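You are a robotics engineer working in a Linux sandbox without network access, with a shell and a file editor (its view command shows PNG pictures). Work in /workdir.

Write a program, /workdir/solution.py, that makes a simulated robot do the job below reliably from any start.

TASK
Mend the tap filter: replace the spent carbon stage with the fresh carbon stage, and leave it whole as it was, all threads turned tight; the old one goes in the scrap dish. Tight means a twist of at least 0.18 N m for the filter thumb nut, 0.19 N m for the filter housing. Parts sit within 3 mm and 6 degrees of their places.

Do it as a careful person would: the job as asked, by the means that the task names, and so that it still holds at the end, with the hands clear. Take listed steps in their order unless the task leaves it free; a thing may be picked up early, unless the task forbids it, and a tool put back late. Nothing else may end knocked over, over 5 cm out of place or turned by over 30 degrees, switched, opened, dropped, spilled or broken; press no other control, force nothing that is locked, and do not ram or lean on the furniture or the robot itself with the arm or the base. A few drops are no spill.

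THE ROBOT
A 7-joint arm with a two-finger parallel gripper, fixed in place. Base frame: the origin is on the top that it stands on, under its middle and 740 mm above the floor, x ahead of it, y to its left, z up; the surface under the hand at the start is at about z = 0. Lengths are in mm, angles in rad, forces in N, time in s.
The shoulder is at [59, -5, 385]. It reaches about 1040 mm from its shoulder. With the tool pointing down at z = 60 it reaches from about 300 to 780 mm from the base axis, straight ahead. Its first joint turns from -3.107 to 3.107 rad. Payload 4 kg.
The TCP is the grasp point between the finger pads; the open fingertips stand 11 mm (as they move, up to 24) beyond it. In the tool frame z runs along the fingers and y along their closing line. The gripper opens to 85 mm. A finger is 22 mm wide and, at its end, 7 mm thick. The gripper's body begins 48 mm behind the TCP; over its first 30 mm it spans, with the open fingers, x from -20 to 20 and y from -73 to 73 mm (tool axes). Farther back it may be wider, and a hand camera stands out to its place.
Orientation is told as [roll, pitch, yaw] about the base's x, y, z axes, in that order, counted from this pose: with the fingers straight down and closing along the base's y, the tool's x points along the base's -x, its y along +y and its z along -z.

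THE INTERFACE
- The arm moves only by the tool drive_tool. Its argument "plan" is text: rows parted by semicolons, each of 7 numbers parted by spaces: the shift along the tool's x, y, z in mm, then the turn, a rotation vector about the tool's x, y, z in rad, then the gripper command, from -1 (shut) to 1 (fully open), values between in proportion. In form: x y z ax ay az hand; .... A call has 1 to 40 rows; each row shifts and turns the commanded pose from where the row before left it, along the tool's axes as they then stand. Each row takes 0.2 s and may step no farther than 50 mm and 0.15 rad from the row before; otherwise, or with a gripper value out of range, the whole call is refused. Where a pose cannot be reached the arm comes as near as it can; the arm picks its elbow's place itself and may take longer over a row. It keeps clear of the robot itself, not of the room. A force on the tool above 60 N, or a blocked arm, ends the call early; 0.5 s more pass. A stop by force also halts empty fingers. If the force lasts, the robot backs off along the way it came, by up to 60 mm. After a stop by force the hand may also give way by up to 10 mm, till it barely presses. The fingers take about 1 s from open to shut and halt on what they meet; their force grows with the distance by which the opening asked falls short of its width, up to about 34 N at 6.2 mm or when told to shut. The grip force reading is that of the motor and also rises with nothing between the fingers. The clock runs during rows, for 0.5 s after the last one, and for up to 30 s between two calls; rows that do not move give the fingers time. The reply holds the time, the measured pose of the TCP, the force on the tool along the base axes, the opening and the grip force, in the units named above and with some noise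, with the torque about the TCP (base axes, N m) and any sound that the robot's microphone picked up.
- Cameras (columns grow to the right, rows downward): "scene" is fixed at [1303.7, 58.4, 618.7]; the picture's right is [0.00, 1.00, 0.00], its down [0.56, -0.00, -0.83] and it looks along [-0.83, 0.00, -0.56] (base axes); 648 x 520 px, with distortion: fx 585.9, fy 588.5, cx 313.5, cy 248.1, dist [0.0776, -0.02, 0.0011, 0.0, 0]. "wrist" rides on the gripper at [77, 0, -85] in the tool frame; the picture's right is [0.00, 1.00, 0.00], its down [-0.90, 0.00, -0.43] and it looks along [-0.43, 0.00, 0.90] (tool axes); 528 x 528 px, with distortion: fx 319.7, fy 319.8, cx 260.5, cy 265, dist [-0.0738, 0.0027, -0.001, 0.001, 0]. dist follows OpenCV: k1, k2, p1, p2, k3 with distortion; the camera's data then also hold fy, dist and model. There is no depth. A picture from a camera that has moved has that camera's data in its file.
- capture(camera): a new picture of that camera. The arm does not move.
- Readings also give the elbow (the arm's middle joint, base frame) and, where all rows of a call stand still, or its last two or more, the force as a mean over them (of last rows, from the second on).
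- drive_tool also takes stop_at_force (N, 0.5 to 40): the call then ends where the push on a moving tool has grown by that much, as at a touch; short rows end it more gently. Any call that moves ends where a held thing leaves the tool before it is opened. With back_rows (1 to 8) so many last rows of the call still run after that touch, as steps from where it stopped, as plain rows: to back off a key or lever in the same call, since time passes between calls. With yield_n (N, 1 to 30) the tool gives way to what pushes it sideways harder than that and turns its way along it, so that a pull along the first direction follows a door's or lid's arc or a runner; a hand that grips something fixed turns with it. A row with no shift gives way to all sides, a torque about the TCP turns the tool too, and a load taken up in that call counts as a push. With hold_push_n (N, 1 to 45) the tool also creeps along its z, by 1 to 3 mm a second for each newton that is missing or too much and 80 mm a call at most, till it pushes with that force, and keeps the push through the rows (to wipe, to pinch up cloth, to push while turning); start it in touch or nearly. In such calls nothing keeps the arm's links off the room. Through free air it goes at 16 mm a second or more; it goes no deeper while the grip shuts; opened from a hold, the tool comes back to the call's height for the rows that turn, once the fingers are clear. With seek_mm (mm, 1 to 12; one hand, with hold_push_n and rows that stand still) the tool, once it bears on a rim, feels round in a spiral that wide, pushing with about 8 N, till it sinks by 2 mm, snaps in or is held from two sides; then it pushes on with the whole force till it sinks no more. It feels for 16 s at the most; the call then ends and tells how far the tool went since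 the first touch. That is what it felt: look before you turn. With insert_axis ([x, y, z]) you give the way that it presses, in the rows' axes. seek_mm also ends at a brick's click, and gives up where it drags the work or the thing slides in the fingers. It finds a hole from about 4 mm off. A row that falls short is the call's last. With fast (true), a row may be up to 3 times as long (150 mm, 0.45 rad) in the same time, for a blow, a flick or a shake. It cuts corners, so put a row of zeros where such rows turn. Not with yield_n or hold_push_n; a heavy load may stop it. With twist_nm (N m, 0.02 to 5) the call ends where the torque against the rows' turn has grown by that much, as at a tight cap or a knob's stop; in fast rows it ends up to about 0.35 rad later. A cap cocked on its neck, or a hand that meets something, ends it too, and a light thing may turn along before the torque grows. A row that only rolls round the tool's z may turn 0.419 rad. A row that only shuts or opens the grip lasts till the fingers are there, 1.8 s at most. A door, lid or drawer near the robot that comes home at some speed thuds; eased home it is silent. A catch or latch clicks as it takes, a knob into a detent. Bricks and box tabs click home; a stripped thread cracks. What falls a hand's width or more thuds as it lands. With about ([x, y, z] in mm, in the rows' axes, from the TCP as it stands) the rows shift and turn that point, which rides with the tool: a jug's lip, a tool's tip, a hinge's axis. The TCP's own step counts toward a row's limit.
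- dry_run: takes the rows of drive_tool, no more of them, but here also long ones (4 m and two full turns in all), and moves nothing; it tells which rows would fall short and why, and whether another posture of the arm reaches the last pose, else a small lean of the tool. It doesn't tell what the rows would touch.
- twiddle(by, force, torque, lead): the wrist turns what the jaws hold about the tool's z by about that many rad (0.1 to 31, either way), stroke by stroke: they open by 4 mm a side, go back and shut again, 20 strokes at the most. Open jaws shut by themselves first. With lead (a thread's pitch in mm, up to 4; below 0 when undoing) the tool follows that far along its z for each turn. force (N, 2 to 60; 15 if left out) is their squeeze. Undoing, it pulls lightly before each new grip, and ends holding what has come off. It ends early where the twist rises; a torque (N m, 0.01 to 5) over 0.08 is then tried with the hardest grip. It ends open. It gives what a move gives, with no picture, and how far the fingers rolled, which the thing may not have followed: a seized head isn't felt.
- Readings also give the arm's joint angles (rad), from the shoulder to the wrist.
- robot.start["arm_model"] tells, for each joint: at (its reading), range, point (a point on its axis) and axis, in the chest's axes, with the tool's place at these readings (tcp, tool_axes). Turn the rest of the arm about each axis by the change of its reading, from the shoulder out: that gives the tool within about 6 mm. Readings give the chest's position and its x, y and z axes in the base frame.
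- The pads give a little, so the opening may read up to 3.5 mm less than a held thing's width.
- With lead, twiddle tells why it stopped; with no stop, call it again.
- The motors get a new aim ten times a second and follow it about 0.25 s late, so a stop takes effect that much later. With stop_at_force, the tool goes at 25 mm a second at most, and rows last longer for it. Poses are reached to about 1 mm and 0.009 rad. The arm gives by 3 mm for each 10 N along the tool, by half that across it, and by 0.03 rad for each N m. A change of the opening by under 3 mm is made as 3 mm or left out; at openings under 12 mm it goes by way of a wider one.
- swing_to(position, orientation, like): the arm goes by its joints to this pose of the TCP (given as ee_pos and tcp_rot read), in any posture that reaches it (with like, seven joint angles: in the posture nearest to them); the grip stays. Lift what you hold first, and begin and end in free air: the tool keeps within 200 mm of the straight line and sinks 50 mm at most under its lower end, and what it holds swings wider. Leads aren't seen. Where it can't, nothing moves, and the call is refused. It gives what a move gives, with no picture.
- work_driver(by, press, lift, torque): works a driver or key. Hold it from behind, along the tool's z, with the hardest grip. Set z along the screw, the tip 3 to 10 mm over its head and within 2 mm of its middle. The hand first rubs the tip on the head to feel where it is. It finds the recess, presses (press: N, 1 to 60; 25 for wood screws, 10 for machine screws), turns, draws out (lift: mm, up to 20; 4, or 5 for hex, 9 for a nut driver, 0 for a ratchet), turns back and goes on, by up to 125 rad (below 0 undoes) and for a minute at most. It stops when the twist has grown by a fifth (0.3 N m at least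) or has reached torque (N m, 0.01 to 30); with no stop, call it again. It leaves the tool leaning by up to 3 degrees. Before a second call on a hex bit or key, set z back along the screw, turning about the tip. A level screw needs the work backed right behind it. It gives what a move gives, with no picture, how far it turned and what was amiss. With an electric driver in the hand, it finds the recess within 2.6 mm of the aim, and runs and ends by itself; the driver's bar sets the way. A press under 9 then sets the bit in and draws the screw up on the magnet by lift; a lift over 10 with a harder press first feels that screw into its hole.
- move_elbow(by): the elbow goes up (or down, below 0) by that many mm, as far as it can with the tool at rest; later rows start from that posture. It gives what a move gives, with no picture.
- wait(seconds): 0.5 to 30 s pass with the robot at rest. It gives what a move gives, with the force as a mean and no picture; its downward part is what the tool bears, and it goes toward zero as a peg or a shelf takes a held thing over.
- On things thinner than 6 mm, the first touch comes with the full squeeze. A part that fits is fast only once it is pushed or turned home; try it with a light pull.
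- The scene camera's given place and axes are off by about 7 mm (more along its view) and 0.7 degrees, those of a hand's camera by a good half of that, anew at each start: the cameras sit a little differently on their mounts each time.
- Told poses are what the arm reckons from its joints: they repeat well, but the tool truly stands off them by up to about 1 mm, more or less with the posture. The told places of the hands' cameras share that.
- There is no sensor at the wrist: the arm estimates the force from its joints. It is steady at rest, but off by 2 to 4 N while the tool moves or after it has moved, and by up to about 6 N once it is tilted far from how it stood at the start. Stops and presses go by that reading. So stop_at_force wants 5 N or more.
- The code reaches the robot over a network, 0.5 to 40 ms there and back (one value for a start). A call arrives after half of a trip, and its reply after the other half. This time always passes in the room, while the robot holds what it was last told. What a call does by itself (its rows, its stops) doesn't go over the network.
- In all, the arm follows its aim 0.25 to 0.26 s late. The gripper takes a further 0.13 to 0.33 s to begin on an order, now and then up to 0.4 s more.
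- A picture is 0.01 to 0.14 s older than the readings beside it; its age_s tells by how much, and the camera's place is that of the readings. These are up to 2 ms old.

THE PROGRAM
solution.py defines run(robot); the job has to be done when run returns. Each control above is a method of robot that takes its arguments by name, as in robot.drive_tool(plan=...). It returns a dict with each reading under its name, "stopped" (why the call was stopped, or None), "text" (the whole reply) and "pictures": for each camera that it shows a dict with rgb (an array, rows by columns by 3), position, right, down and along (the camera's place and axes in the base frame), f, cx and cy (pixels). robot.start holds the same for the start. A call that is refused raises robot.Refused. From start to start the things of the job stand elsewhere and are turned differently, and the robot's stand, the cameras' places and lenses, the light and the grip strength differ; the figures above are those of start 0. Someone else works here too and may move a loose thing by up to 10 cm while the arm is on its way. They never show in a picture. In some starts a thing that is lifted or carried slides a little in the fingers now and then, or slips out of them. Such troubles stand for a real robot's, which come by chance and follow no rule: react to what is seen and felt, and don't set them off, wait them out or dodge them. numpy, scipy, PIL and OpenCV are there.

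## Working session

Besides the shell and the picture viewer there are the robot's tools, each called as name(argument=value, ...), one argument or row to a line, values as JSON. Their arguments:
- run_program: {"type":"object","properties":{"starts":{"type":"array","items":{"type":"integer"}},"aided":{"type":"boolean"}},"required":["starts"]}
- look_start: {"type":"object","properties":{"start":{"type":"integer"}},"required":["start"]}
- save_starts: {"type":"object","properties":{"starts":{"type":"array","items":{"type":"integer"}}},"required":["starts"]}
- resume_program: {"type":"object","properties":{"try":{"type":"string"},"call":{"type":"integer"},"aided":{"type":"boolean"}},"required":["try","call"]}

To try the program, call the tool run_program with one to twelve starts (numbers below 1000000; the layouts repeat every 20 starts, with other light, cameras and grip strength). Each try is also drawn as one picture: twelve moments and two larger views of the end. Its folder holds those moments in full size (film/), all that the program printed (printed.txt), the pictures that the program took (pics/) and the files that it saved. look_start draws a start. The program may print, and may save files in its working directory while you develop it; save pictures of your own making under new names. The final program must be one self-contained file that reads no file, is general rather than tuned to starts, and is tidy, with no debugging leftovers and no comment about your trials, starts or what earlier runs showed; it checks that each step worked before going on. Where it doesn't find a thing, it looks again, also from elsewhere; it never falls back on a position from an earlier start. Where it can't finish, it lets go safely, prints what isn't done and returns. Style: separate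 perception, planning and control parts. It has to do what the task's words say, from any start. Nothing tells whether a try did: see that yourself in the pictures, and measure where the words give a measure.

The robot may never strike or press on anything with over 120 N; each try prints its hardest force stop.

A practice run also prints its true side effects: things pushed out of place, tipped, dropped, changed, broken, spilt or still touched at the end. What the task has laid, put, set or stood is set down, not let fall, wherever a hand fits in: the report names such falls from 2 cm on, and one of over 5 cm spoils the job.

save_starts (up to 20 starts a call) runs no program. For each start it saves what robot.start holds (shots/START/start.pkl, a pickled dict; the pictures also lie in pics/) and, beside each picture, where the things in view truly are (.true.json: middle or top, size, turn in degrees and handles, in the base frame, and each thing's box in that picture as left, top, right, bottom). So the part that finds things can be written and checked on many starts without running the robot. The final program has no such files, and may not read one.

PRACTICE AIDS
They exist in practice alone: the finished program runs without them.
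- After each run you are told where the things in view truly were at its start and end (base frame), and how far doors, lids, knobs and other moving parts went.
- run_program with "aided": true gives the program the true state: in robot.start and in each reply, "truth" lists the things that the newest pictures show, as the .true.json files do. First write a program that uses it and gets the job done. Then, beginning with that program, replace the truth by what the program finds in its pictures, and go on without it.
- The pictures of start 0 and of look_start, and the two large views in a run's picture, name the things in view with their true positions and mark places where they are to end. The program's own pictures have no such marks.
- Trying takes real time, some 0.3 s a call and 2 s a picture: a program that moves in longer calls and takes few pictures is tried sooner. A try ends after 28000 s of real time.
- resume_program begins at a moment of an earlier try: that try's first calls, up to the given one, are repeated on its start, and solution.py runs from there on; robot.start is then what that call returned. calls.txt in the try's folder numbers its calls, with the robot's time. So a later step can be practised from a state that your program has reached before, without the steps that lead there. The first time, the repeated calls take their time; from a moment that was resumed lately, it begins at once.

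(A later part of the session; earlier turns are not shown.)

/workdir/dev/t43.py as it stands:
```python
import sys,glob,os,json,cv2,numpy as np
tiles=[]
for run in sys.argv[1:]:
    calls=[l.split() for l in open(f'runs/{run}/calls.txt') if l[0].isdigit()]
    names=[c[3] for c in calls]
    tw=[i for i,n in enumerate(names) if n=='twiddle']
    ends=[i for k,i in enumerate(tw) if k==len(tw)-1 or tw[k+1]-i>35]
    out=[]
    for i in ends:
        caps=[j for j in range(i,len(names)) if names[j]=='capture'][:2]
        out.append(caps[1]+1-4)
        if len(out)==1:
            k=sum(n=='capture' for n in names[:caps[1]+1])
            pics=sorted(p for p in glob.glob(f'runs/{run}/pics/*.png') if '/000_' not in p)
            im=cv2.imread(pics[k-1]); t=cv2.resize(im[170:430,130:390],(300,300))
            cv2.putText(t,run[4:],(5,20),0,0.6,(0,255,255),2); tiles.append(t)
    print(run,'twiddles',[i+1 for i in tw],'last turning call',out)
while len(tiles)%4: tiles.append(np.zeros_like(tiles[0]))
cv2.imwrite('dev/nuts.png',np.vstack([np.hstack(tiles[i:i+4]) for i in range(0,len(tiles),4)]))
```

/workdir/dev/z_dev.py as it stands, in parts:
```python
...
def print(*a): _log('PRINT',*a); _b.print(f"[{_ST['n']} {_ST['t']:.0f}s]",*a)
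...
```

run_program(
  starts=[712,713,714,715,716,717,718,719,720,725,727,728],
)

```text
start 712: the program ran to its end; ended at 921 s after 548 calls; force stops 0; side effects: none; picture: runs/047_start712/film.png
truly, at the start (base frame, mm): filter foot middle [523.0, 226.0, 62.0], turned -7.0 degrees; mineral stage middle [516.0, 205.0, 36.0], turned -7.0 degrees; fresh carbon stage middle [713.0, 83.0, 12.0], turned 40.0 degrees; sediment stage middle [516.0, 205.0, 84.0], turned -7.0 degrees; filter thumb nut middle [516.0, 205.0, 103.0], turned -7.0 degrees; filter housing middle [516.0, 205.0, 83.0], turned -7.0 degrees; spent carbon stage middle [516.0, 205.0, 60.0], turned -7.0 degrees; filter scrap top [738.0, 275.0, 5.0], turned -24.0 degrees
truly, at the end (base frame, mm): filter foot middle [522.0, 224.0, 62.0], turned -6.0 degrees; mineral stage middle [516.0, 202.0, 36.0], turned -6.0 degrees; fresh carbon stage middle [516.0, 203.0, 60.0], turned -51.0 degrees; sediment stage middle [516.0, 203.0, 84.0], turned -66.0 degrees; filter thumb nut middle [516.0, 202.0, 103.0], turned 44.0 degrees; filter housing middle [516.0, 202.0, 83.0], turned 76.0 degrees; spent carbon stage middle [739.0, 277.0, 17.0], turned -22.0 degrees; filter scrap top [738.0, 275.0, 5.0], turned -24.0 degrees; scrap dish middle [738.0, 275.0, 13.0], turned -24.0 degrees
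Thumb nut: tight at 0.38 N m.
Housing: tight at 0.45 N m.
The filter is mended.

start 713: the program ran to its end; ended at 855 s after 487 calls; force stops 0; side effects: none; picture: runs/047_start713/film.png
truly, at the start (base frame, mm): filter foot middle [356.0, 336.0, 62.0], turned 86.0 degrees; mineral stage middle [378.0, 331.0, 36.0], turned 86.0 degrees; fresh carbon stage middle [548.0, 445.0, 12.0], turned -3.0 degrees; sediment stage middle [378.0, 331.0, 84.0], turned 86.0 degrees; filter housing middle [378.0, 331.0, 83.0], turned 86.0 degrees; spent carbon stage middle [378.0, 331.0, 60.0], turned 86.0 degrees; filter scrap top [531.0, 613.0, 5.0], turned 11.0 degrees; leaflet middle [309.0, 763.0, 133.0], turned 28.0 degrees
truly, at the end (base frame, mm): filter foot middle [356.0, 336.0, 62.0], turned 85.0 degrees; mineral stage middle [378.0, 330.0, 36.0], turned 85.0 degrees; fresh carbon stage middle [378.0, 331.0, 60.0], turned -63.0 degrees; sediment stage middle [379.0, 331.0, 84.0], turned -20.0 degrees; filter housing middle [378.0, 330.0, 83.0], turned 130.0 degrees; spent carbon stage middle [530.0, 611.0, 17.0], turned 161.0 degrees; filter scrap top [531.0, 613.0, 5.0], turned 11.0 degrees; scrap dish middle [531.0, 613.0, 13.0], turned 11.0 degrees
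Thumb nut: tight at 0.40 N m.
Housing: tight at 0.47 N m.
The filter is mended.

start 714: the program ran to its end; ended at 949 s after 566 calls; force stops 0; side effects: none; picture: runs/047_start714/film.png
truly, at the start (base frame, mm): filter foot middle [424.0, 273.0, 62.0], turned -46.0 degrees; mineral stage middle [406.0, 260.0, 36.0], turned -46.0 degrees; fresh carbon stage middle [681.0, 137.0, 12.0], turned 12.0 degrees; sediment stage middle [406.0, 260.0, 84.0], turned -46.0 degrees; filter thumb nut middle [406.0, 260.0, 103.0], turned -46.0 degrees; filter housing middle [406.0, 260.0, 83.0], turned -46.0 degrees; spent carbon stage middle [406.0, 260.0, 60.0], turned -46.0 degrees; filter scrap top [729.0, 283.0, 5.0], turned 10.0 degrees; scrap dish middle [729.0, 283.0, 13.0], turned 10.0 degrees
truly, at the end (base frame, mm): filter foot middle [424.0, 270.0, 62.0], turned -48.0 degrees; mineral stage middle [405.0, 257.0, 36.0], turned -48.0 degrees; fresh carbon stage middle [405.0, 258.0, 60.0], turned -33.0 degrees; sediment stage middle [406.0, 257.0, 84.0], turned -63.0 degrees; filter thumb nut middle [405.0, 257.0, 103.0], turned 165.0 degrees; filter housing middle [405.0, 257.0, 83.0], turned -27.0 degrees; spent carbon stage middle [728.0, 281.0, 17.0], turned -120.0 degrees; filter scrap top [729.0, 283.0, 5.0], turned 10.0 degrees; leaflet middle [615.0, 555.0, 133.0], turned -1.0 degrees
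Thumb nut: it has twisted in the fingers.
Thumb nut: it has twisted in the fingers.
Thumb nut: it has twisted in the fingers.
Thumb nut: tight at 0.36 N m.
Housing: tight at 0.40 N m.
The filter is mended.

start 715: the program ran to its end; ended at 834 s after 472 calls; force stops 0; side effects: none; picture: runs/047_start715/film.png
truly, at the start (base frame, mm): filter foot middle [112.0, -569.0, 62.0], turned 89.0 degrees; mineral stage middle [135.0, -573.0, 36.0], turned 89.0 degrees; fresh carbon stage middle [250.0, -332.0, 12.0], turned 8.0 degrees; sediment stage middle [135.0, -573.0, 84.0], turned 89.0 degrees; filter thumb nut middle [135.0, -573.0, 103.0], turned 89.0 degrees; filter housing middle [135.0, -573.0, 83.0], turned 89.0 degrees; spent carbon stage middle [135.0, -573.0, 60.0], turned 89.0 degrees; filter scrap top [47.0, -247.0, 5.0], turned 81.0 degrees; leaflet middle [-165.0, -509.0, 133.0], turned 83.0 degrees; scrap dish middle [47.0, -247.0, 13.0], turned 81.0 degrees
truly, at the end (base frame, mm): filter foot middle [112.0, -569.0, 62.0], turned 89.0 degrees; mineral stage middle [135.0, -572.0, 36.0], turned 89.0 degrees; fresh carbon stage middle [135.0, -573.0, 60.0], turned 53.0 degrees; sediment stage middle [135.0, -573.0, 84.0], turned 134.0 degrees; filter housing middle [135.0, -573.0, 83.0], turned 127.0 degrees; spent carbon stage middle [48.0, -248.0, 17.0], turned 58.0 degrees; filter scrap top [47.0, -247.0, 5.0], turned 81.0 degrees; leaflet middle [-165.0, -509.0, 133.0], turned 83.0 degrees
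Thumb nut: tight at 0.36 N m.
Housing: tight at 0.39 N m.
The filter is mended.

start 716: the program ran to its end; ended at 894 s after 511 calls; force stops 0; side effects: none; picture: runs/047_start716/film.png
truly, at the start (base frame, mm): filter foot middle [669.0, -253.0, 62.0], turned -119.0 degrees; mineral stage middle [651.0, -239.0, 36.0], turned -119.0 degrees; fresh carbon stage middle [509.0, -148.0, 12.0], turned 100.0 degrees; sediment stage middle [651.0, -239.0, 84.0], turned -119.0 degrees; filter thumb nut middle [651.0, -239.0, 103.0], turned -119.0 degrees; filter housing middle [651.0, -239.0, 83.0], turned -119.0 degrees; spent carbon stage middle [651.0, -239.0, 60.0], turned -119.0 degrees; filter scrap top [321.0, -233.0, 5.0], turned 170.0 degrees; leaflet middle [386.0, -544.0, 133.0], turned -159.0 degrees; scrap dish middle [321.0, -233.0, 13.0], turned 170.0 degrees
truly, at the end (base frame, mm): filter foot middle [670.0, -253.0, 62.0], turned -117.0 degrees; mineral stage middle [653.0, -240.0, 36.0], turned -117.0 degrees; fresh carbon stage middle [651.0, -240.0, 60.0], turned 55.0 degrees; sediment stage middle [651.0, -239.0, 84.0], turned 165.0 degrees; filter housing middle [652.0, -240.0, 83.0], turned 45.0 degrees; spent carbon stage middle [320.0, -232.0, 17.0], turned 180.0 degrees; filter scrap top [321.0, -233.0, 5.0], turned 170.0 degrees
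Thumb nut: tight at 0.38 N m.
Housing: tight at 0.42 N m.
The filter is mended.

start 717: the program ran to its end; ended at 862 s after 492 calls; force stops 0; side effects: none; picture: runs/047_start717/film.png
truly, at the start (base frame, mm): filter foot middle [302.0, 373.0, 62.0], turned 54.0 degrees; mineral stage middle [318.0, 356.0, 36.0], turned 54.0 degrees; fresh carbon stage middle [408.0, 462.0, 12.0], turned -162.0 degrees; sediment stage middle [318.0, 356.0, 84.0], turned 54.0 degrees; filter thumb nut middle [318.0, 356.0, 103.0], turned 54.0 degrees; filter housing middle [318.0, 356.0, 83.0], turned 54.0 degrees; spent carbon stage middle [318.0, 356.0, 60.0], turned 54.0 degrees; filter scrap top [553.0, 597.0, 5.0], turned 21.0 degrees
truly, at the end (base frame, mm): filter foot middle [302.0, 373.0, 62.0], turned 53.0 degrees; mineral stage middle [318.0, 356.0, 36.0], turned 53.0 degrees; fresh carbon stage middle [318.0, 355.0, 60.0], turned 105.0 degrees; sediment stage middle [317.0, 357.0, 84.0], turned -42.0 degrees; filter thumb nut middle [318.0, 356.0, 103.0], turned 164.0 degrees; filter housing middle [318.0, 356.0, 83.0], turned 95.0 degrees; spent carbon stage middle [554.0, 596.0, 17.0], turned 12.0 degrees; filter scrap top [553.0, 597.0, 5.0], turned 21.0 degrees; leaflet middle [268.0, 685.0, 133.0], turned 53.0 degrees
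Thumb nut: tight at 0.36 N m.
Housing: tight at 0.37 N m.
The filter is mended.

start 718: the program ran to its end; ended at 830 s after 458 calls; force stops 0; side effects: none; picture: runs/047_start718/film.png
truly, at the start (base frame, mm): filter foot middle [470.0, 292.0, 62.0], turned -30.0 degrees; mineral stage middle [456.0, 274.0, 36.0], turned -30.0 degrees; fresh carbon stage middle [669.0, 301.0, 12.0], turned -130.0 degrees; sediment stage middle [456.0, 274.0, 84.0], turned -30.0 degrees; filter thumb nut middle [456.0, 274.0, 103.0], turned -30.0 degrees; filter housing middle [456.0, 274.0, 83.0], turned -30.0 degrees; spent carbon stage middle [456.0, 274.0, 60.0], turned -30.0 degrees; filter scrap top [700.0, 119.0, 5.0], turned -33.0 degrees
truly, at the end (base frame, mm): filter foot middle [470.0, 291.0, 62.0], turned -30.0 degrees; mineral stage middle [455.0, 273.0, 36.0], turned -30.0 degrees; fresh carbon stage middle [456.0, 273.0, 60.0], turned -160.0 degrees; sediment stage middle [456.0, 273.0, 84.0], turned 180.0 degrees; filter housing middle [456.0, 273.0, 83.0], turned 15.0 degrees; spent carbon stage middle [698.0, 121.0, 17.0], turned -45.0 degrees; filter scrap top [700.0, 119.0, 5.0], turned -33.0 degrees; leaflet middle [601.0, 588.0, 133.0], turned -8.0 degrees; scrap dish middle [700.0, 119.0, 13.0], turned -33.0 degrees
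Thumb nut: tight at 0.41 N m.
Housing: tight at 0.43 N m.
The filter is mended.

start 719: the program ran to its end; ended at 861 s after 502 calls; force stops 0; side effects: none; picture: runs/047_start719/film.png
truly, at the start (base frame, mm): filter foot middle [525.0, -354.0, 62.0], turned 106.0 degrees; mineral stage middle [547.0, -351.0, 36.0], turned 106.0 degrees; fresh carbon stage middle [434.0, -225.0, 12.0], turned 12.0 degrees; sediment stage middle [547.0, -351.0, 84.0], turned 106.0 degrees; filter thumb nut middle [547.0, -351.0, 103.0], turned 106.0 degrees; filter housing middle [547.0, -351.0, 83.0], turned 106.0 degrees; spent carbon stage middle [547.0, -351.0, 60.0], turned 106.0 degrees; filter scrap top [564.0, -38.0, 5.0], turned 171.0 degrees; leaflet middle [229.0, -409.0, 133.0], turned 132.0 degrees; scrap dish middle [564.0, -38.0, 13.0], turned 171.0 degrees
truly, at the end (base frame, mm): filter foot middle [528.0, -356.0, 62.0], turned 115.0 degrees; mineral stage middle [550.0, -350.0, 36.0], turned 115.0 degrees; fresh carbon stage middle [550.0, -350.0, 60.0], turned 57.0 degrees; sediment stage middle [550.0, -350.0, 84.0], turned 134.0 degrees; filter thumb nut middle [550.0, -349.0, 103.0], turned -118.0 degrees; filter housing middle [550.0, -349.0, 83.0], turned 168.0 degrees; spent carbon stage middle [564.0, -36.0, 17.0], turned 158.0 degrees; filter scrap top [564.0, -38.0, 5.0], turned 171.0 degrees; leaflet middle [229.0, -409.0, 133.0], turned 132.0 degrees; scrap dish middle [564.0, -38.0, 13.0], turned 171.0 degrees
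Thumb nut: tight at 0.38 N m.
Housing: stopped in row 1: the held thing left the tool; the commanded pose is now the measured one.
Housing: tight at 0.44 N m.
The filter is mended.

start 720: the program ran to its end; ended at 857 s after 484 calls; force stops 0; side effects: none; picture: runs/047_start720/film.png
truly, at the start (base frame, mm): filter foot middle [514.0, 173.0, 62.0], turned -48.0 degrees; mineral stage middle [495.0, 160.0, 36.0], turned -48.0 degrees; fresh carbon stage middle [672.0, -2.0, 12.0], turned -101.0 degrees; sediment stage middle [495.0, 160.0, 84.0], turned -48.0 degrees; filter housing middle [495.0, 160.0, 83.0], turned -48.0 degrees; spent carbon stage middle [495.0, 160.0, 60.0], turned -48.0 degrees; filter scrap top [758.0, 174.0, 5.0], turned -36.0 degrees; scrap dish middle [758.0, 174.0, 13.0], turned -36.0 degrees; leaflet middle [577.0, 444.0, 133.0], turned 9.0 degrees
truly, at the end (base frame, mm): filter foot middle [514.0, 173.0, 62.0], turned -48.0 degrees; mineral stage middle [495.0, 160.0, 36.0], turned -48.0 degrees; fresh carbon stage middle [494.0, 160.0, 60.0], turned 169.0 degrees; sediment stage middle [495.0, 160.0, 84.0], turned -48.0 degrees; filter housing middle [495.0, 160.0, 83.0], turned -4.0 degrees; spent carbon stage middle [757.0, 167.0, 17.0], turned -48.0 degrees; filter scrap top [758.0, 174.0, 5.0], turned -36.0 degrees; leaflet middle [577.0, 444.0, 133.0], turned 9.0 degrees; scrap dish middle [758.0, 174.0, 13.0], turned -36.0 degrees
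Thumb nut: tight at 0.45 N m.
Housing: tight at 0.53 N m.
The filter is mended.

start 725: the program ran to its end; ended at 849 s after 495 calls; force stops 0; side effects: none; picture: runs/047_start725/film.png
truly, at the start (base frame, mm): filter foot middle [416.0, 183.0, 62.0], turned -175.0 degrees; mineral stage middle [417.0, 205.0, 36.0], turned -175.0 degrees; fresh carbon stage middle [268.0, 337.0, 12.0], turned 63.0 degrees; sediment stage middle [417.0, 205.0, 84.0], turned -175.0 degrees; filter housing middle [417.0, 205.0, 83.0], turned -175.0 degrees; spent carbon stage middle [417.0, 205.0, 60.0], turned -175.0 degrees; filter scrap top [189.0, 194.0, 5.0], turned -180.0 degrees
truly, at the end (base frame, mm): filter foot middle [416.0, 183.0, 62.0], turned -175.0 degrees; mineral stage middle [417.0, 206.0, 36.0], turned -175.0 degrees; fresh carbon stage middle [418.0, 206.0, 60.0], turned 90.0 degrees; sediment stage middle [418.0, 206.0, 84.0], turned -131.0 degrees; filter housing middle [417.0, 206.0, 83.0], turned -115.0 degrees; spent carbon stage middle [189.0, 194.0, 17.0], turned 169.0 degrees; filter scrap top [189.0, 194.0, 5.0], turned -180.0 degrees; leaflet middle [381.0, -86.0, 133.0], turned -168.0 degrees; scrap dish middle [189.0, 194.0, 13.0], turned -180.0 degrees
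Thumb nut: tight at 0.34 N m.
Housing: tight at 0.58 N m.
The filter is mended.

start 727: the program ran to its end; ended at 869 s after 503 calls; force stops 0; side effects: none; picture: runs/047_start727/film.png
truly, at the start (base frame, mm): filter foot middle [624.0, -163.0, 62.0], turned 150.0 degrees; mineral stage middle [639.0, -145.0, 36.0], turned 150.0 degrees; fresh carbon stage middle [371.0, -364.0, 12.0], turned 68.0 degrees; sediment stage middle [639.0, -145.0, 84.0], turned 150.0 degrees; filter housing middle [639.0, -145.0, 83.0], turned 150.0 degrees; spent carbon stage middle [639.0, -145.0, 60.0], turned 150.0 degrees; filter scrap top [328.0, -212.0, 5.0], turned -25.0 degrees; scrap dish middle [328.0, -212.0, 13.0], turned -25.0 degrees
truly, at the end (base frame, mm): filter foot middle [625.0, -165.0, 62.0], turned 152.0 degrees; mineral stage middle [639.0, -147.0, 36.0], turned 152.0 degrees; fresh carbon stage middle [640.0, -147.0, 60.0], turned -172.0 degrees; sediment stage middle [639.0, -147.0, 84.0], turned -117.0 degrees; filter housing middle [639.0, -147.0, 83.0], turned -151.0 degrees; spent carbon stage middle [327.0, -211.0, 17.0], turned 137.0 degrees; filter scrap top [328.0, -212.0, 5.0], turned -25.0 degrees; scrap dish middle [328.0, -212.0, 13.0], turned -25.0 degrees
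Thumb nut: tight at 0.35 N m.
Housing: tight at 0.50 N m.
The filter is mended.

start 728: the program ran to its end; ended at 948 s after 554 calls; force stops 0; side effects: none; picture: runs/047_start728/film.png
truly, at the start (base frame, mm): filter foot middle [667.0, -272.0, 62.0], turned 63.0 degrees; mineral stage middle [686.0, -286.0, 36.0], turned 63.0 degrees; fresh carbon stage middle [505.0, -161.0, 12.0], turned -39.0 degrees; sediment stage middle [686.0, -286.0, 84.0], turned 63.0 degrees; filter thumb nut middle [686.0, -286.0, 103.0], turned 63.0 degrees; filter housing middle [686.0, -286.0, 83.0], turned 63.0 degrees; spent carbon stage middle [686.0, -286.0, 60.0], turned 63.0 degrees; filter scrap top [495.0, -17.0, 5.0], turned -145.0 degrees; leaflet middle [279.0, -300.0, 133.0], turned 152.0 degrees; scrap dish middle [495.0, -17.0, 13.0], turned -145.0 degrees
truly, at the end (base frame, mm): filter foot middle [667.0, -272.0, 62.0], turned 63.0 degrees; mineral stage middle [686.0, -286.0, 36.0], turned 63.0 degrees; fresh carbon stage middle [687.0, -285.0, 60.0], turned 35.0 degrees; sediment stage middle [687.0, -286.0, 84.0], turned 60.0 degrees; filter housing middle [686.0, -285.0, 83.0], turned 176.0 degrees; spent carbon stage middle [496.0, -15.0, 17.0], turned 63.0 degrees; filter scrap top [495.0, -17.0, 5.0], turned -145.0 degrees
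Housing: stopped in row 4: the held thing left the tool; the commanded pose is now the measured one.
Thumb nut: tight at 0.35 N m.
Housing: tight at 0.37 N m.
The filter is mended.
```

```bash
cd /workdir; cp solution.py dev/final_047.py
python3 dev/t43.py $(cd runs; ls -d 047_*)
python3 - <<'E'
import glob,json,cv2,numpy as np
run='047_start714'
calls=[l.split() for l in open(f'runs/{run}/calls.txt') if l[0].isdigit()]
caps=[(int(c[0]),c[1]) for c in calls if c[3]=='capture']
pics=sorted(p for p in glob.glob(f'runs/{run}/pics/*.png') if '/000_' not in p)
tw=[int(c[0]) for c in calls if c[3]=='twiddle'][0]
sel=[(c,p) for c,p in zip(caps,pics) if tw-125<c[0]<tw][-24:]
tiles=[]
for c,p in sel:
    t=cv2.resize(cv2.imread(p)[190:470,120:400],(240,240)); cv2.putText(t,f'{c[0]} {c[1]}',(3,16),0,0.5,(0,255,255),1); tiles.append(t)
while len(tiles)%6: tiles.append(np.zeros_like(tiles[0]))
cv2.imwrite('dev/m714.png',np.vstack([np.hstack(tiles[i:i+6]) for i in range(0,len(tiles),6)]))
E
```

```text
047_start712 twiddles [415, 424, 460, 526] last turning call [461, 485, 543]
047_start713 twiddles [398, 407, 464] last turning call [425, 482]
047_start714 twiddles [476, 485, 543] last turning call [506, 561]
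047_start715 twiddles [384, 393, 449] last turning call [412, 467]
047_start716 twiddles [408, 417, 426, 488] last turning call [449, 506]
047_start717 twiddles [400, 409, 470] last turning call [433, 487]
047_start718 twiddles [374, 383, 436] last turning call [400, 453]
047_start719 twiddles [392, 401, 480] last turning call [418, 497]
047_start720 twiddles [396, 405, 461] last turning call [422, 479]
047_start725 twiddles [395, 404, 473] last turning call [437, 490]
047_start727 twiddles [410, 419, 481] last turning call [443, 498]
047_start728 twiddles [448, 457, 466, 529] last turning call [492, 549]
```

View /workdir/dev/m714.png

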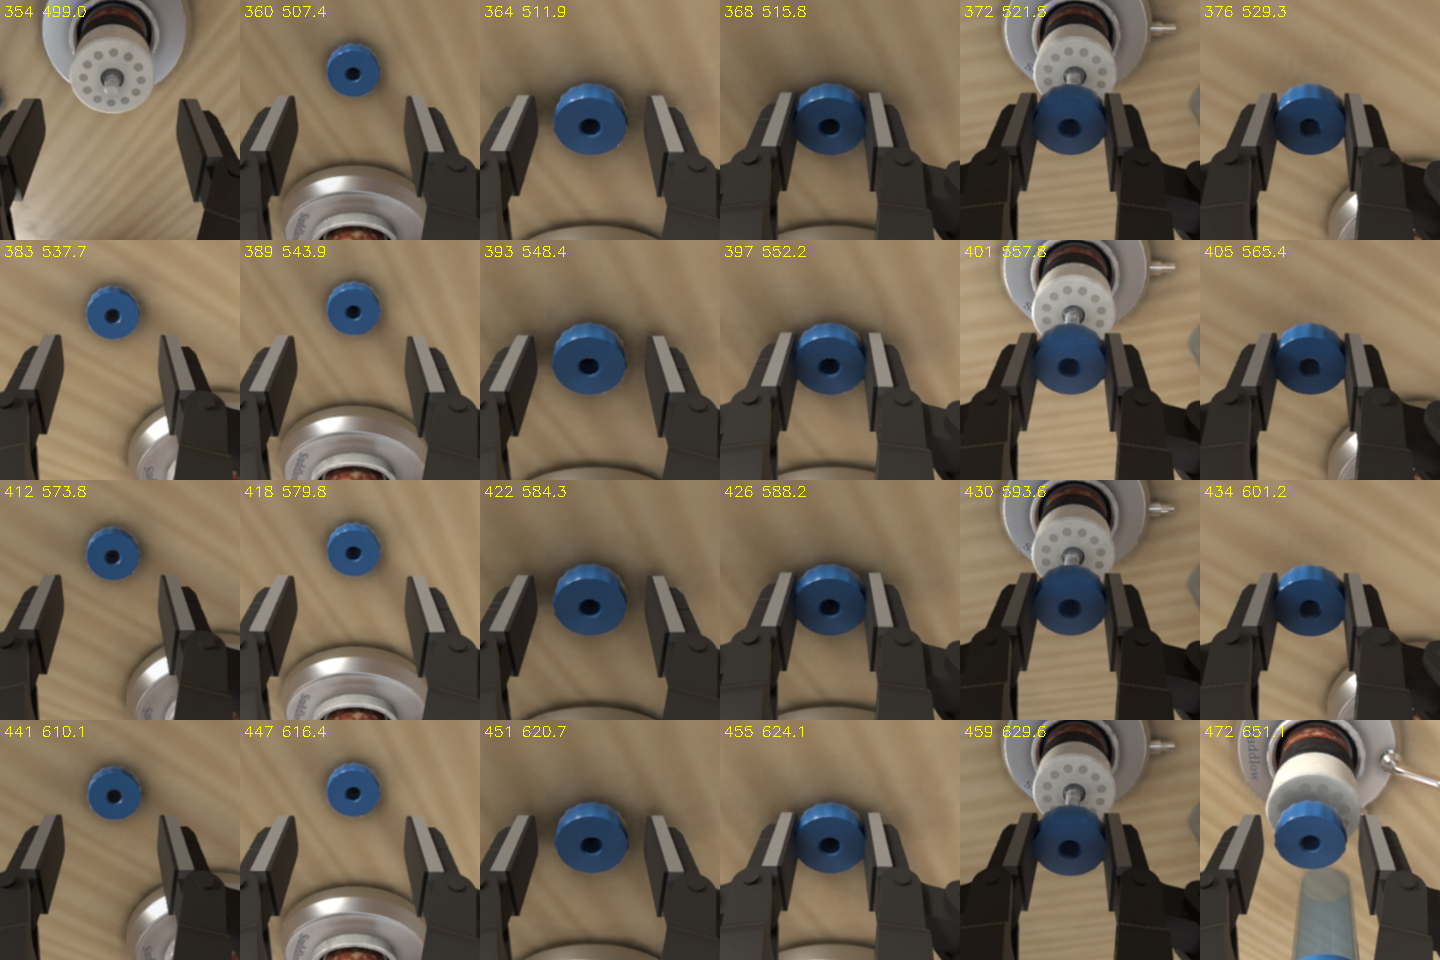

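View /workdir/runs/047_start719/film.png

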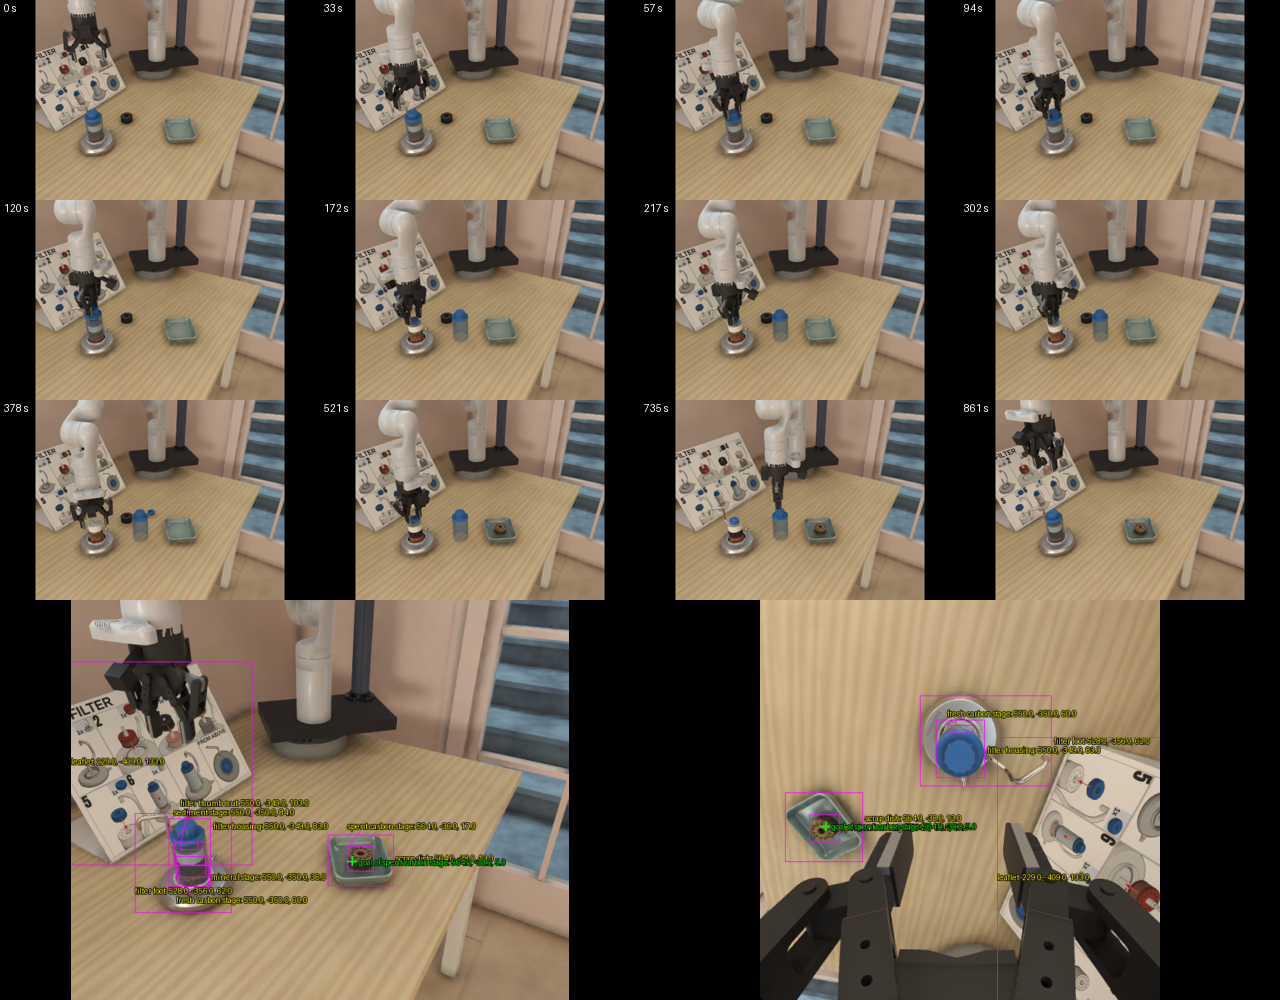

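```bash
cd /workdir; grep -l fit_held dev/t*.py; cat dev/env.py; sed -n 70,100p dev/z_dev.py; f=$(grep -l fit_held dev/t*.py | tail -1); cat $f; cat runs/047_start714/pics/000_wrist.json | head -c 700; echo; grep -h "fit_held" runs/0[34]*/log.txt | grep -c .; grep -h "fit_held" runs/0[34]*/log.txt | grep "slid=True" | cut -c1-230 | head -50
```

```text
dev/t24.py
dev/t42.py
import glob,pickle,time
for _f in sorted(glob.glob('dev/src/[a-h]_*.py')): exec(compile(open(_f).read(),_f,'exec'))
from dev.data import *
from dev.mont import montage
np.set_printoptions(precision=2,suppress=True,linewidth=200)
def toolof(l): return Frame(np.array(l['p']),Rotation.from_euler('xyz',l['rpy']).as_matrix()@np.diag([-1.,1,-1]))
def draw(v,shape,pose,others=(),zoom=3,half=73):
    pts,n=outline(v,shape,pose,others); px=v.project(pose.to_world(pts)); c=np.clip(v.project(pose.to_world([0,0,shape.height/2])).astype(int),0,v.size-1)
    im=cv2.copyMakeBorder(v.smooth[...,::-1].astype(np.uint8),half,half,half,half,0)[c[1]:c[1]+2*half,c[0]:c[0]+2*half]
    im=cv2.resize(im,None,fx=zoom,fy=zoom,interpolation=cv2.INTER_CUBIC)
    for p in (px-c+half+.5)*zoom-.5: cv2.circle(im,tuple(np.rint(p).astype(int)),1,(0,255,255),-1)
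    return im
NAME={'housing':'filter housing','thumb nut':'filter thumb nut'}
def truth(l,part): return l['truth'][NAME.get(part.name,part.name)]
def calibrated(run):
    L=load_run(run); m=np.zeros(6)
    fix=fixture(run)
    V=lambda i:View(load_pic(L[i]['png']),toolof(L[i]).carry(fix),m,toolof(L[i]),L[i]['gap']) if L[i]['cam']=='wrist' else View(load_pic(L[i]['png']))
    idx=[i for i,l in enumerate(L) if 'look_round' in l['who'] or (i<9 and '<listcomp>' in l['who'])][:6]
    vs=[V(i) for i in idx]; T=np.array(L[idx[0]]['truth']['filter housing']['centre'],float); T[2]=0
    f=calibrate(vs[:3],Frame.along(T)); f=calibrate(vs,f.pose); m[:]=f.mount
    return L,V,f.pose
def profile(samples,shape,vary,values):
    """mean edge strength across the outline as one parameter varies; vary(value)->Shape with only that edge"""
    out=[]
    for val in values:
        sh=vary(val); tot=[]
        for v,pose,others in samples:
            pts,n=outline(v,Shape(shape.solids,sh.rings,sh.walls),pose,others)
            if not len(pts): continue
            px=v.project(pose.to_world(pts)); g=lambda o:cv2.remap(v.smooth,(px[:,:1]+o*n[:,:1]).astype(np.float32),(px[:,1:]+o*n[:,1:]).astype(np.float32),cv2.INTER_CUBIC)[:,0]
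            a,b=g(-.5),g(.5); tot.append(np.mean(np.linalg.norm(a-b,axis=1)/(a.mean(1)+40)))
        out.append(np.mean(tot) if tot else 0)
    return np.array(out)
def peaks(values,p):
    return [(round(float(values[i]),2),round(float(p[i]),3)) for i in range(1,len(p)-1) if p[i]>p[i-1] and p[i]>=p[i+1] and p[i]>0.3*p.max()]

import os
def fixture(run):
    if os.path.exists(run+'/fixture.json'): o,a=json.load(open(run+'/fixture.json')); return Frame(np.array(o),np.array(a))
    return Frame(np.array([77.0,0,-85]),turn([0,-0.4435,0])@turn(math.pi/2*UP))
_i0=Worker.__init__
def _init(s,r): _i0(s,r); _ST['w']=s
Worker.__init__=_init
_run=run
def run(robot):
    try: _run(_Robot(robot))
    except Exception: _b.print(_tb.format_exc()[-900:])
    finally:
        open('log.txt','w').write('\n'.join(_LOG)+'\n'); _json.dump(_PICS,open('log.json','w'))
        w=_ST['w']; b=w.bench; _json.dump(w.eyes.mount.tolist(),open('mount.json','w')); _json.dump([w.eyes.fixture.origin.tolist(),w.eyes.fixture.axes.tolist()],open('fixture.json','w'))
        im=np.dstack([b.table*120+b.seen*60,b.wood*120+b.seen*60,b.seen*60]).astype(np.uint8)
        if b.foot is not None: im[b.distance_to_things()<0]=(0,0,255)
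        cv2.imwrite('map.png',im[::-1,::-1])
import sys,re; sys.path.insert(0,'dev')
from env import *
P={p.name:p for p in (HOUSING,NUT,FRESH,SPENT,SEDIMENT)}
import os
if not os.path.exists('dev/held.pkl') or 'new' in sys.argv:
    C=[]
    for run in sorted(glob.glob('runs/02[2-9]_*')+glob.glob('runs/03[0-9]_*')):
        L=load_run(run); m=np.array(json.load(open(run+'/mount.json'))); fix=fixture(run); pic=None; hold=None
        for line in open(run+'/log.txt'):
            w=line.split()
            if len(w)>3 and w[2]=='PIC': pic=int(w[3])
            g=re.search(r'  take (\[.*?\]) ax (\[.*?\])',line)
            if g: hold=Frame.along(json.loads(g[1]),unit(np.array(json.loads(g[2]))))
            g=re.search(r'fit_held (.*?) slid.* T (\[.*?\]) tilt (\d+)',line)
            if g and hold: C.append((run[5:],w[0],g[1],L[pic],m,fix.origin,fix.axes,hold.origin,hold.axes,np.array(json.loads(g[2])),int(g[3])))
    pickle.dump(C,open('dev/held.pkl','wb'))
C=pickle.load(open('dev/held.pkl','rb')); n=0; ok=[]
for k,(run,call,name,l,m,fo,fa,ho,ha,T,tilt) in enumerate(C):
    t=toolof(l); part=P[name]; hold=Frame(ho,ha); w=t.carry(hold)
    fold=lambda a:min(a,180-a) if part.shape is STAGE else a
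    moved=np.linalg.norm(part.middle(w)-T); dt=abs(fold(math.degrees(w.tilt))-fold(tilt))
    plain=moved<2.5 and dt<4
    if plain and t.axis[2]<-0.98 and k%8: continue
    v=View(load_pic(l['png']),t.carry(Frame(fo,fa)),m,t,l['gap']); t0=time.time(); f=fit_held(v,part,hold); p=t.carry(f.pose)
    e=np.linalg.norm(part.middle(p)-T); et=fold(math.degrees(p.tilt))-fold(tilt)
    if e>2.5 or abs(et)>4 or moved>4 or dt>4: print(run,call,name[:6],f'hold ax {hold.axis[2]:.2f} moved {moved:.1f} {dt:.0f} | sup {f.support:.2f} err {e:.1f} {et:.0f} {time.time()-t0:.1f}s','BAD' if e>2.5 or abs(et)>4 else '')
    else: ok.append(f.support)
print(len(ok),np.percentile(ok,[0,5,25,50]))
{"position": [462.7, 55.5, 350.5], "right": [0.0008, 1.0, 0.0015], "down": [0.9029, -0.0014, 0.43], "along": [0.43, 0.001, -0.9029], "f": 319.7, "cx": 260.5, "cy": 265.0, "fy": 319.8, "dist": [-0.0738, 0.0027, -0.001, 0.001, 0], "model": "radial", "age_s": 0.016}
427
 311  453.4   fit_held spent carbon stage slid=True 0.85 [0.5, -0.0, 24.7] ax [-0.0, -0.005, -1.0] was [1.9, -0.2, 25.6] T [495.0, -15.0, 112.0] tilt 0 yaw 65.0 TH [0.2, 0.4, 25.6]
 242  356.9   fit_held thumb nut slid=True 0.74 [1.4, 0.0, 18.9] ax [0.0, 0.0, -1.0] was [0.0, 0.0, 25.0] T [427.0, 472.0, 53.0] tilt 0 yaw 180.0 TH [-0.2, -0.6, 20.4]
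 365  518.4   fit_held thumb nut slid=True 0.78 [1.0, 0.1, 23.3] ax [-0.004, -0.0, -1.0] was [0.2, 0.1, 25.0] T [378.0, 331.0, 135.0] tilt 0 yaw -105.0 TH [0.7, -0.4, 25.3]
 262  379.7   fit_held thumb nut slid=True 0.73 [1.0, -0.2, 22.3] ax [0.0, -0.0, -1.0] was [0.0, 0.0, 25.0] T [505.0, -260.0, 50.0] tilt 0 yaw -44.0 TH [0.5, 0.3, 22.9]
 286  410.7   fit_held sediment stage slid=True 0.92 [0.3, -0.3, 25.3] ax [0.003, -0.002, -1.0] was [-0.4, -0.2, 26.5] T [412.0, -96.0, 53.0] tilt 0 yaw -156.0 TH [-0.7, -0.4, 26.6]
 289  407.2   fit_held spent carbon stage slid=True 0.86 [0.3, 0.0, 25.1] ax [-0.002, -0.002, -1.0] was [1.6, 0.4, 25.9] T [641.0, 449.0, 114.0] tilt 6 yaw 52.0 TH [-1.7, 1.6, 25.7]
 339  470.6   fit_held sediment stage slid=True 0.85 [0.8, 0.0, 25.2] ax [0.002, 0.002, -1.0] was [0.2, 0.0, 26.2] T [443.0, 200.0, 140.0] tilt 0 yaw 60.0 TH [-0.3, -0.3, 26.3]
 364  501.4   fit_held thumb nut slid=True 0.75 [-0.2, -0.0, 23.2] ax [0.007, -0.0, -1.0] was [-0.7, 0.1, 26.1] T [443.0, 200.0, 138.0] tilt 0 yaw -119.0 TH [-0.5, 0.3, 23.6]
 369  506.4   fit_held thumb nut slid=True 0.72 [-3.2, -0.1, 25.8] ax [0.1, 0.0, -0.995] was [-0.2, -0.0, 23.2] T [443.0, 200.0, 114.0] tilt 0 yaw -119.0 TH [-0.2, -0.2, 24.6]
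 270  384.6   fit_held sediment stage slid=True 0.89 [0.9, -0.1, 24.5] ax [0.0, -0.002, -1.0] was [0.1, -0.0, 26.1] T [652.0, -35.0, 53.0] tilt 0 yaw -136.0 TH [0.5, 0.3, 26.3]
 294  416.5   fit_held spent carbon stage slid=True 0.85 [-1.4, -0.1, 24.6] ax [0.002, 0.002, -1.0] was [0.0, 0.1, 25.8] T [363.0, 96.0, 111.0] tilt 0 yaw 150.0 TH [-1.3, -0.4, 25.9]
 241  357.5   fit_held thumb nut slid=True 0.77 [0.5, -0.1, 22.1] ax [0.0, -0.0, -1.0] was [0.0, 0.0, 25.0] T [680.0, -113.0, 49.0] tilt 0 yaw -67.0 TH [-0.8, 0.1, 24.2]
 290  421.1   fit_held spent carbon stage slid=True 0.81 [0.8, -0.1, 25.6] ax [0.0, 0.0, -1.0] was [1.9, -0.1, 26.9] T [375.0, 23.0, 112.0] tilt 0 yaw 128.0 TH [0.2, 0.4, 26.3]
 259  374.7   fit_held thumb nut slid=True 0.75 [1.0, 0.2, 20.8] ax [-0.0, -0.0, -1.0] was [0.0, 0.0, 25.0] T [660.0, 123.0, 51.0] tilt 0 yaw -166.0 TH [-0.6, 0.2, 21.9]
 307  438.2   fit_held spent carbon stage slid=True 0.87 [0.8, 0.3, 24.6] ax [0.0, -0.005, -1.0] was [2.1, 0.7, 25.7] T [705.0, 401.0, 117.0] tilt 12 yaw -178.0 TH [-1.7, -0.4, 25.3]
 357  501.9   fit_held sediment stage slid=True 0.88 [0.8, 0.3, 24.2] ax [-0.002, 0.004, -1.0] was [0.0, 0.2, 25.5] T [520.0, 78.0, 140.0] tilt 0 yaw 107.0 TH [0.7, 0.2, 26.0]
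  94  130.5   fit_held housing slid=True 0.88 [0.3, 0.1, 131.2] ax [0.0, 0.0, -1.0] was [0.0, 0.0, 125.0] T [512.0, -52.0, 94.0] tilt 0 yaw -146.0 TH [0.6, 0.5, 131.0]
 257  369.9   fit_held thumb nut slid=True 0.31 [7.8, 0.0, 20.4] ax [-0.823, 0.0, -0.569] was [0.0, 0.0, 25.0] T [496.0, -300.0, 87.0] tilt 1 yaw -45.0 TH [0.4, -0.1, -12.9]
 336  479.7   fit_held spent carbon stage slid=True 0.84 [0.5, 0.0, 36.2] ax [-0.0, 0.002, -1.0] was [0.5, -0.0, 26.2] T [623.0, -175.0, 60.0] tilt 0 yaw 141.0 TH [21.0, 284.1, 77.3]
 455  652.0   fit_held thumb nut slid=True 0.76 [-6.7, 0.6, 19.0] ax [0.868, -0.027, -0.497] was [-8.9, 0.5, 21.9] T [476.0, -240.0, 56.0] tilt 26 yaw 30.0 TH [-5.4, -0.2, 22.6]
 497  712.9   fit_held thumb nut slid=True 0.76 [-0.7, 0.1, 25.0] ax [0.068, -0.002, -0.998] was [-0.0, 0.1, 25.3] T [622.0, -175.0, 135.0] tilt 0 yaw 47.0 TH [0.0, -0.2, 25.5]
 527  748.6   fit_held thumb nut slid=True 0.76 [-0.5, 0.0, 24.5] ax [0.053, 0.002, -0.999] was [-0.3, -0.1, 25.0] T [623.0, -175.0, 135.0] tilt 1 yaw 47.0 TH [-0.5, 0.4, 25.1]
 260  378.1   fit_held thumb nut slid=True 0.74 [0.7, 0.3, 20.7] ax [0.0, -0.0, -1.0] was [0.0, 0.0, 25.0] T [488.0, -208.0, 51.0] tilt 0 yaw -27.0 TH [-0.5, 0.2, 22.2]
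 308  447.2   fit_held spent carbon stage slid=True 0.74 [-0.0, 1.2, 36.9] ax [0.002, 0.005, -1.0] was [1.4, 0.7, 26.9] T [342.0, -37.0, 101.0] tilt 4 yaw 136.0 TH [-0.7, 0.8, 37.4]
 488  823.0   fit_held housing slid=True 0.74 [-53.2, 0.4, 67.3] ax [0.707, -0.002, -0.707] was [-50.8, 0.4, 64.2] T [531.0, -89.0, 97.0] tilt 2 yaw -70.0 TH [-54.4, -0.4, 65.8]
 545  905.7   fit_held housing slid=True 0.98 [46.8, 0.4, 73.1] ax [-0.618, -0.004, -0.786] was [45.4, 0.7, 69.0] T [533.0, -88.0, 100.0] tilt 0 yaw -116.0 TH [46.7, 0.3, 70.1]
 244  359.4   fit_held thumb nut slid=True 0.76 [-1.2, 0.1, 24.1] ax [0.077, -0.0, -0.997] was [0.0, 0.0, 25.0] T [416.0, 91.0, 49.0] tilt 0 yaw 133.0 TH [-1.0, -0.3, 24.3]
 268  389.4   fit_held sediment stage slid=True 0.90 [0.8, 0.0, 24.9] ax [0.007, -0.002, -1.0] was [-0.1, 0.1, 26.6] T [603.0, 84.0, 54.0] tilt 0 yaw -38.0 TH [-0.7, 0.0, 26.7]
 292  422.1   fit_held spent carbon stage slid=True 0.84 [0.4, 0.1, 25.9] ax [-0.002, 0.0, -1.0] was [1.6, -0.1, 27.1] T [739.0, 277.0, 115.0] tilt 6 yaw -24.0 TH [1.2, 1.7, 26.5]
 342  487.4   fit_held sediment stage slid=True 0.90 [0.6, 0.0, 24.3] ax [-0.002, 0.004, -1.0] was [-0.1, 0.1, 25.7] T [515.0, 204.0, 140.0] tilt 0 yaw -98.0 TH [-0.2, 0.6, 25.3]
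 367  520.0   fit_held thumb nut slid=True 0.73 [-1.3, 0.1, 24.9] ax [0.093, 0.007, -0.996] was [-0.4, -0.2, 24.5] T [515.0, 204.0, 136.0] tilt 0 yaw 148.0 TH [-0.4, -0.2, 24.2]
 248  359.1   fit_held thumb nut slid=True 0.68 [0.6, -0.1, 22.1] ax [0.0, -0.0, -1.0] was [0.0, 0.0, 25.0] T [367.0, 216.0, 50.0] tilt 0 yaw -137.0 TH [0.1, 0.2, 23.5]
 347  492.8   fit_held sediment stage slid=True 0.93 [0.0, 0.1, 24.9] ax [0.004, 0.0, -1.0] was [-0.9, 0.0, 26.4] T [318.0, 355.0, 140.0] tilt 0 yaw -37.0 TH [0.1, -0.4, 26.5]
 279  410.9   fit_held spent carbon stage slid=True 0.91 [-0.2, -0.1, 24.5] ax [0.004, 0.002, -1.0] was [1.1, -0.6, 25.8] T [756.0, 177.0, 112.0] tilt 0 yaw -48.0 TH [-0.7, -0.4, 25.3]
 354  507.7   fit_held thumb nut slid=True 0.69 [0.2, -0.2, 20.4] ax [0.002, -0.0, -1.0] was [-0.3, -0.0, 24.6] T [495.0, 159.0, 138.0] tilt 0 yaw -76.0 TH [-0.4, 0.9, 21.4]
 247  362.5   fit_held thumb nut slid=True 0.81 [-0.1, 0.1, 22.8] ax [0.078, 0.0, -0.997] was [0.0, 0.0, 25.0] T [555.0, 261.0, 51.0] tilt 0 yaw 31.0 TH [1.4, 0.7, 22.5]
 295  424.4   fit_held spent carbon stage slid=True 0.88 [1.5, 0.0, 29.4] ax [-0.003, -0.0, -1.0] was [0.1, -0.1, 25.4] T [188.0, 193.0, 109.0] tilt 6 yaw 165.0 TH [2.7, 0.1, 29.8]
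 300  436.7   fit_held spent carbon stage slid=True 0.81 [0.4, -0.0, 25.0] ax [-0.002, -0.002, -1.0] was [1.6, -0.2, 26.1] T [327.0, -213.0, 113.0] tilt 0 yaw 139.0 TH [0.1, 0.0, 25.8]
 103  142.3   fit_held housing slid=True 0.88 [-0.4, -0.0, 133.7] ax [-0.0, -0.0, -1.0] was [0.0, 0.0, 125.0] T [561.0, 232.0, 92.0] tilt 0 yaw 109.0 TH [-0.5, 0.4, 133.6]
 488  801.0   fit_held housing slid=True 0.88 [0.3, 0.1, 130.5] ax [-0.0, -0.002, -1.0] was [0.2, 0.1, 125.2] T [404.0, 281.0, 180.0] tilt 0 yaw 138.0 TH [1.0, 1.0, 130.7]
 278  398.3   fit_held spent carbon stage slid=True 0.86 [-0.1, -0.0, 24.9] ax [0.002, 0.003, -1.0] was [1.3, -0.2, 25.8] T [701.0, 122.0, 111.0] tilt 0 yaw -44.0 TH [0.0, -0.3, 26.4]
 340  478.5   fit_held sediment stage slid=True 0.83 [1.1, -0.1, 24.0] ax [0.0, 0.002, -1.0] was [0.1, -0.1, 25.7] T [456.0, 273.0, 140.0] tilt 0 yaw -180.0 TH [0.7, -0.7, 26.0]
 305  434.3   fit_held spent carbon stage slid=True 0.91 [0.2, 0.0, 25.2] ax [0.002, -0.0, -1.0] was [1.7, 0.1, 25.9] T [563.0, -38.0, 113.0] tilt 0 yaw 151.0 TH [-0.7, 0.2, 26.5]
 248  359.8   fit_held thumb nut slid=True 0.73 [0.6, 0.0, 22.4] ax [0.0, 0.0, -1.0] was [0.0, 0.0, 25.0] T [588.0, 169.0, 49.0] tilt 0 yaw -164.0 TH [0.7, -0.3, 24.3]
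 272  391.6   fit_held sediment stage slid=True 0.96 [1.0, 0.1, 25.5] ax [-0.002, 0.0, -1.0] was [0.2, 0.0, 26.8] T [496.0, 344.0, 55.0] tilt 0 yaw 104.0 TH [0.9, 0.1, 26.5]
 261  378.7   fit_held thumb nut slid=True 0.84 [0.5, 0.3, 22.9] ax [-0.0, -0.0, -1.0] was [0.0, 0.0, 25.0] T [647.0, 132.0, 49.0] tilt 0 yaw -179.0 TH [-0.7, -0.4, 24.3]
 309  442.3   fit_held spent carbon stage slid=True 0.84 [-0.2, 0.2, 24.7] ax [-0.002, 0.0, -1.0] was [1.2, 0.6, 25.5] T [703.0, 406.0, 116.0] tilt 12 yaw -180.0 TH [-2.0, -2.7, 24.8]
 359  505.4   fit_held sediment stage slid=True 0.84 [0.4, 0.2, 24.1] ax [-0.0, -0.002, -1.0] was [-0.5, 0.1, 25.5] T [518.0, 72.0, 140.0] tilt 0 yaw 106.0 TH [-0.0, 0.3, 25.0]
 252  362.1   fit_held thumb nut slid=True 0.72 [1.0, 0.0, 18.7] ax [-0.0, -0.0, -1.0] was [0.0, 0.0, 25.0] T [640.0, 40.0, 53.0] tilt 0 yaw 135.0 TH [0.3, 0.3, 20.0]
 276  393.4   fit_held sediment stage slid=True 0.88 [0.5, 0.0, 24.7] ax [0.0, -0.002, -1.0] was [-0.2, -0.0, 26.0] T [397.0, -136.0, 54.0] tilt 0 yaw 109.0 TH [-0.1, 0.1, 26.3]
```

```bash
cd /workdir; python3 - <<'E'
import glob,cv2,numpy as np
fs=sorted(glob.glob('runs/047_start719/film/*.png'))
tiles=[]
for f in fs:
    im=cv2.imread(f); h,w=im.shape[:2]
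    t=cv2.resize(im[250:420,60:240],(300,284),interpolation=cv2.INTER_CUBIC); cv2.putText(t,f.split('/')[-1],(3,16),0,0.5,(0,255,255),1); tiles.append(t)
print(w,h)
cv2.imwrite('dev/m719.png',np.vstack([np.hstack(tiles[i:i+4]) for i in range(0,12,4)]))
E
```

```text
640 400
```

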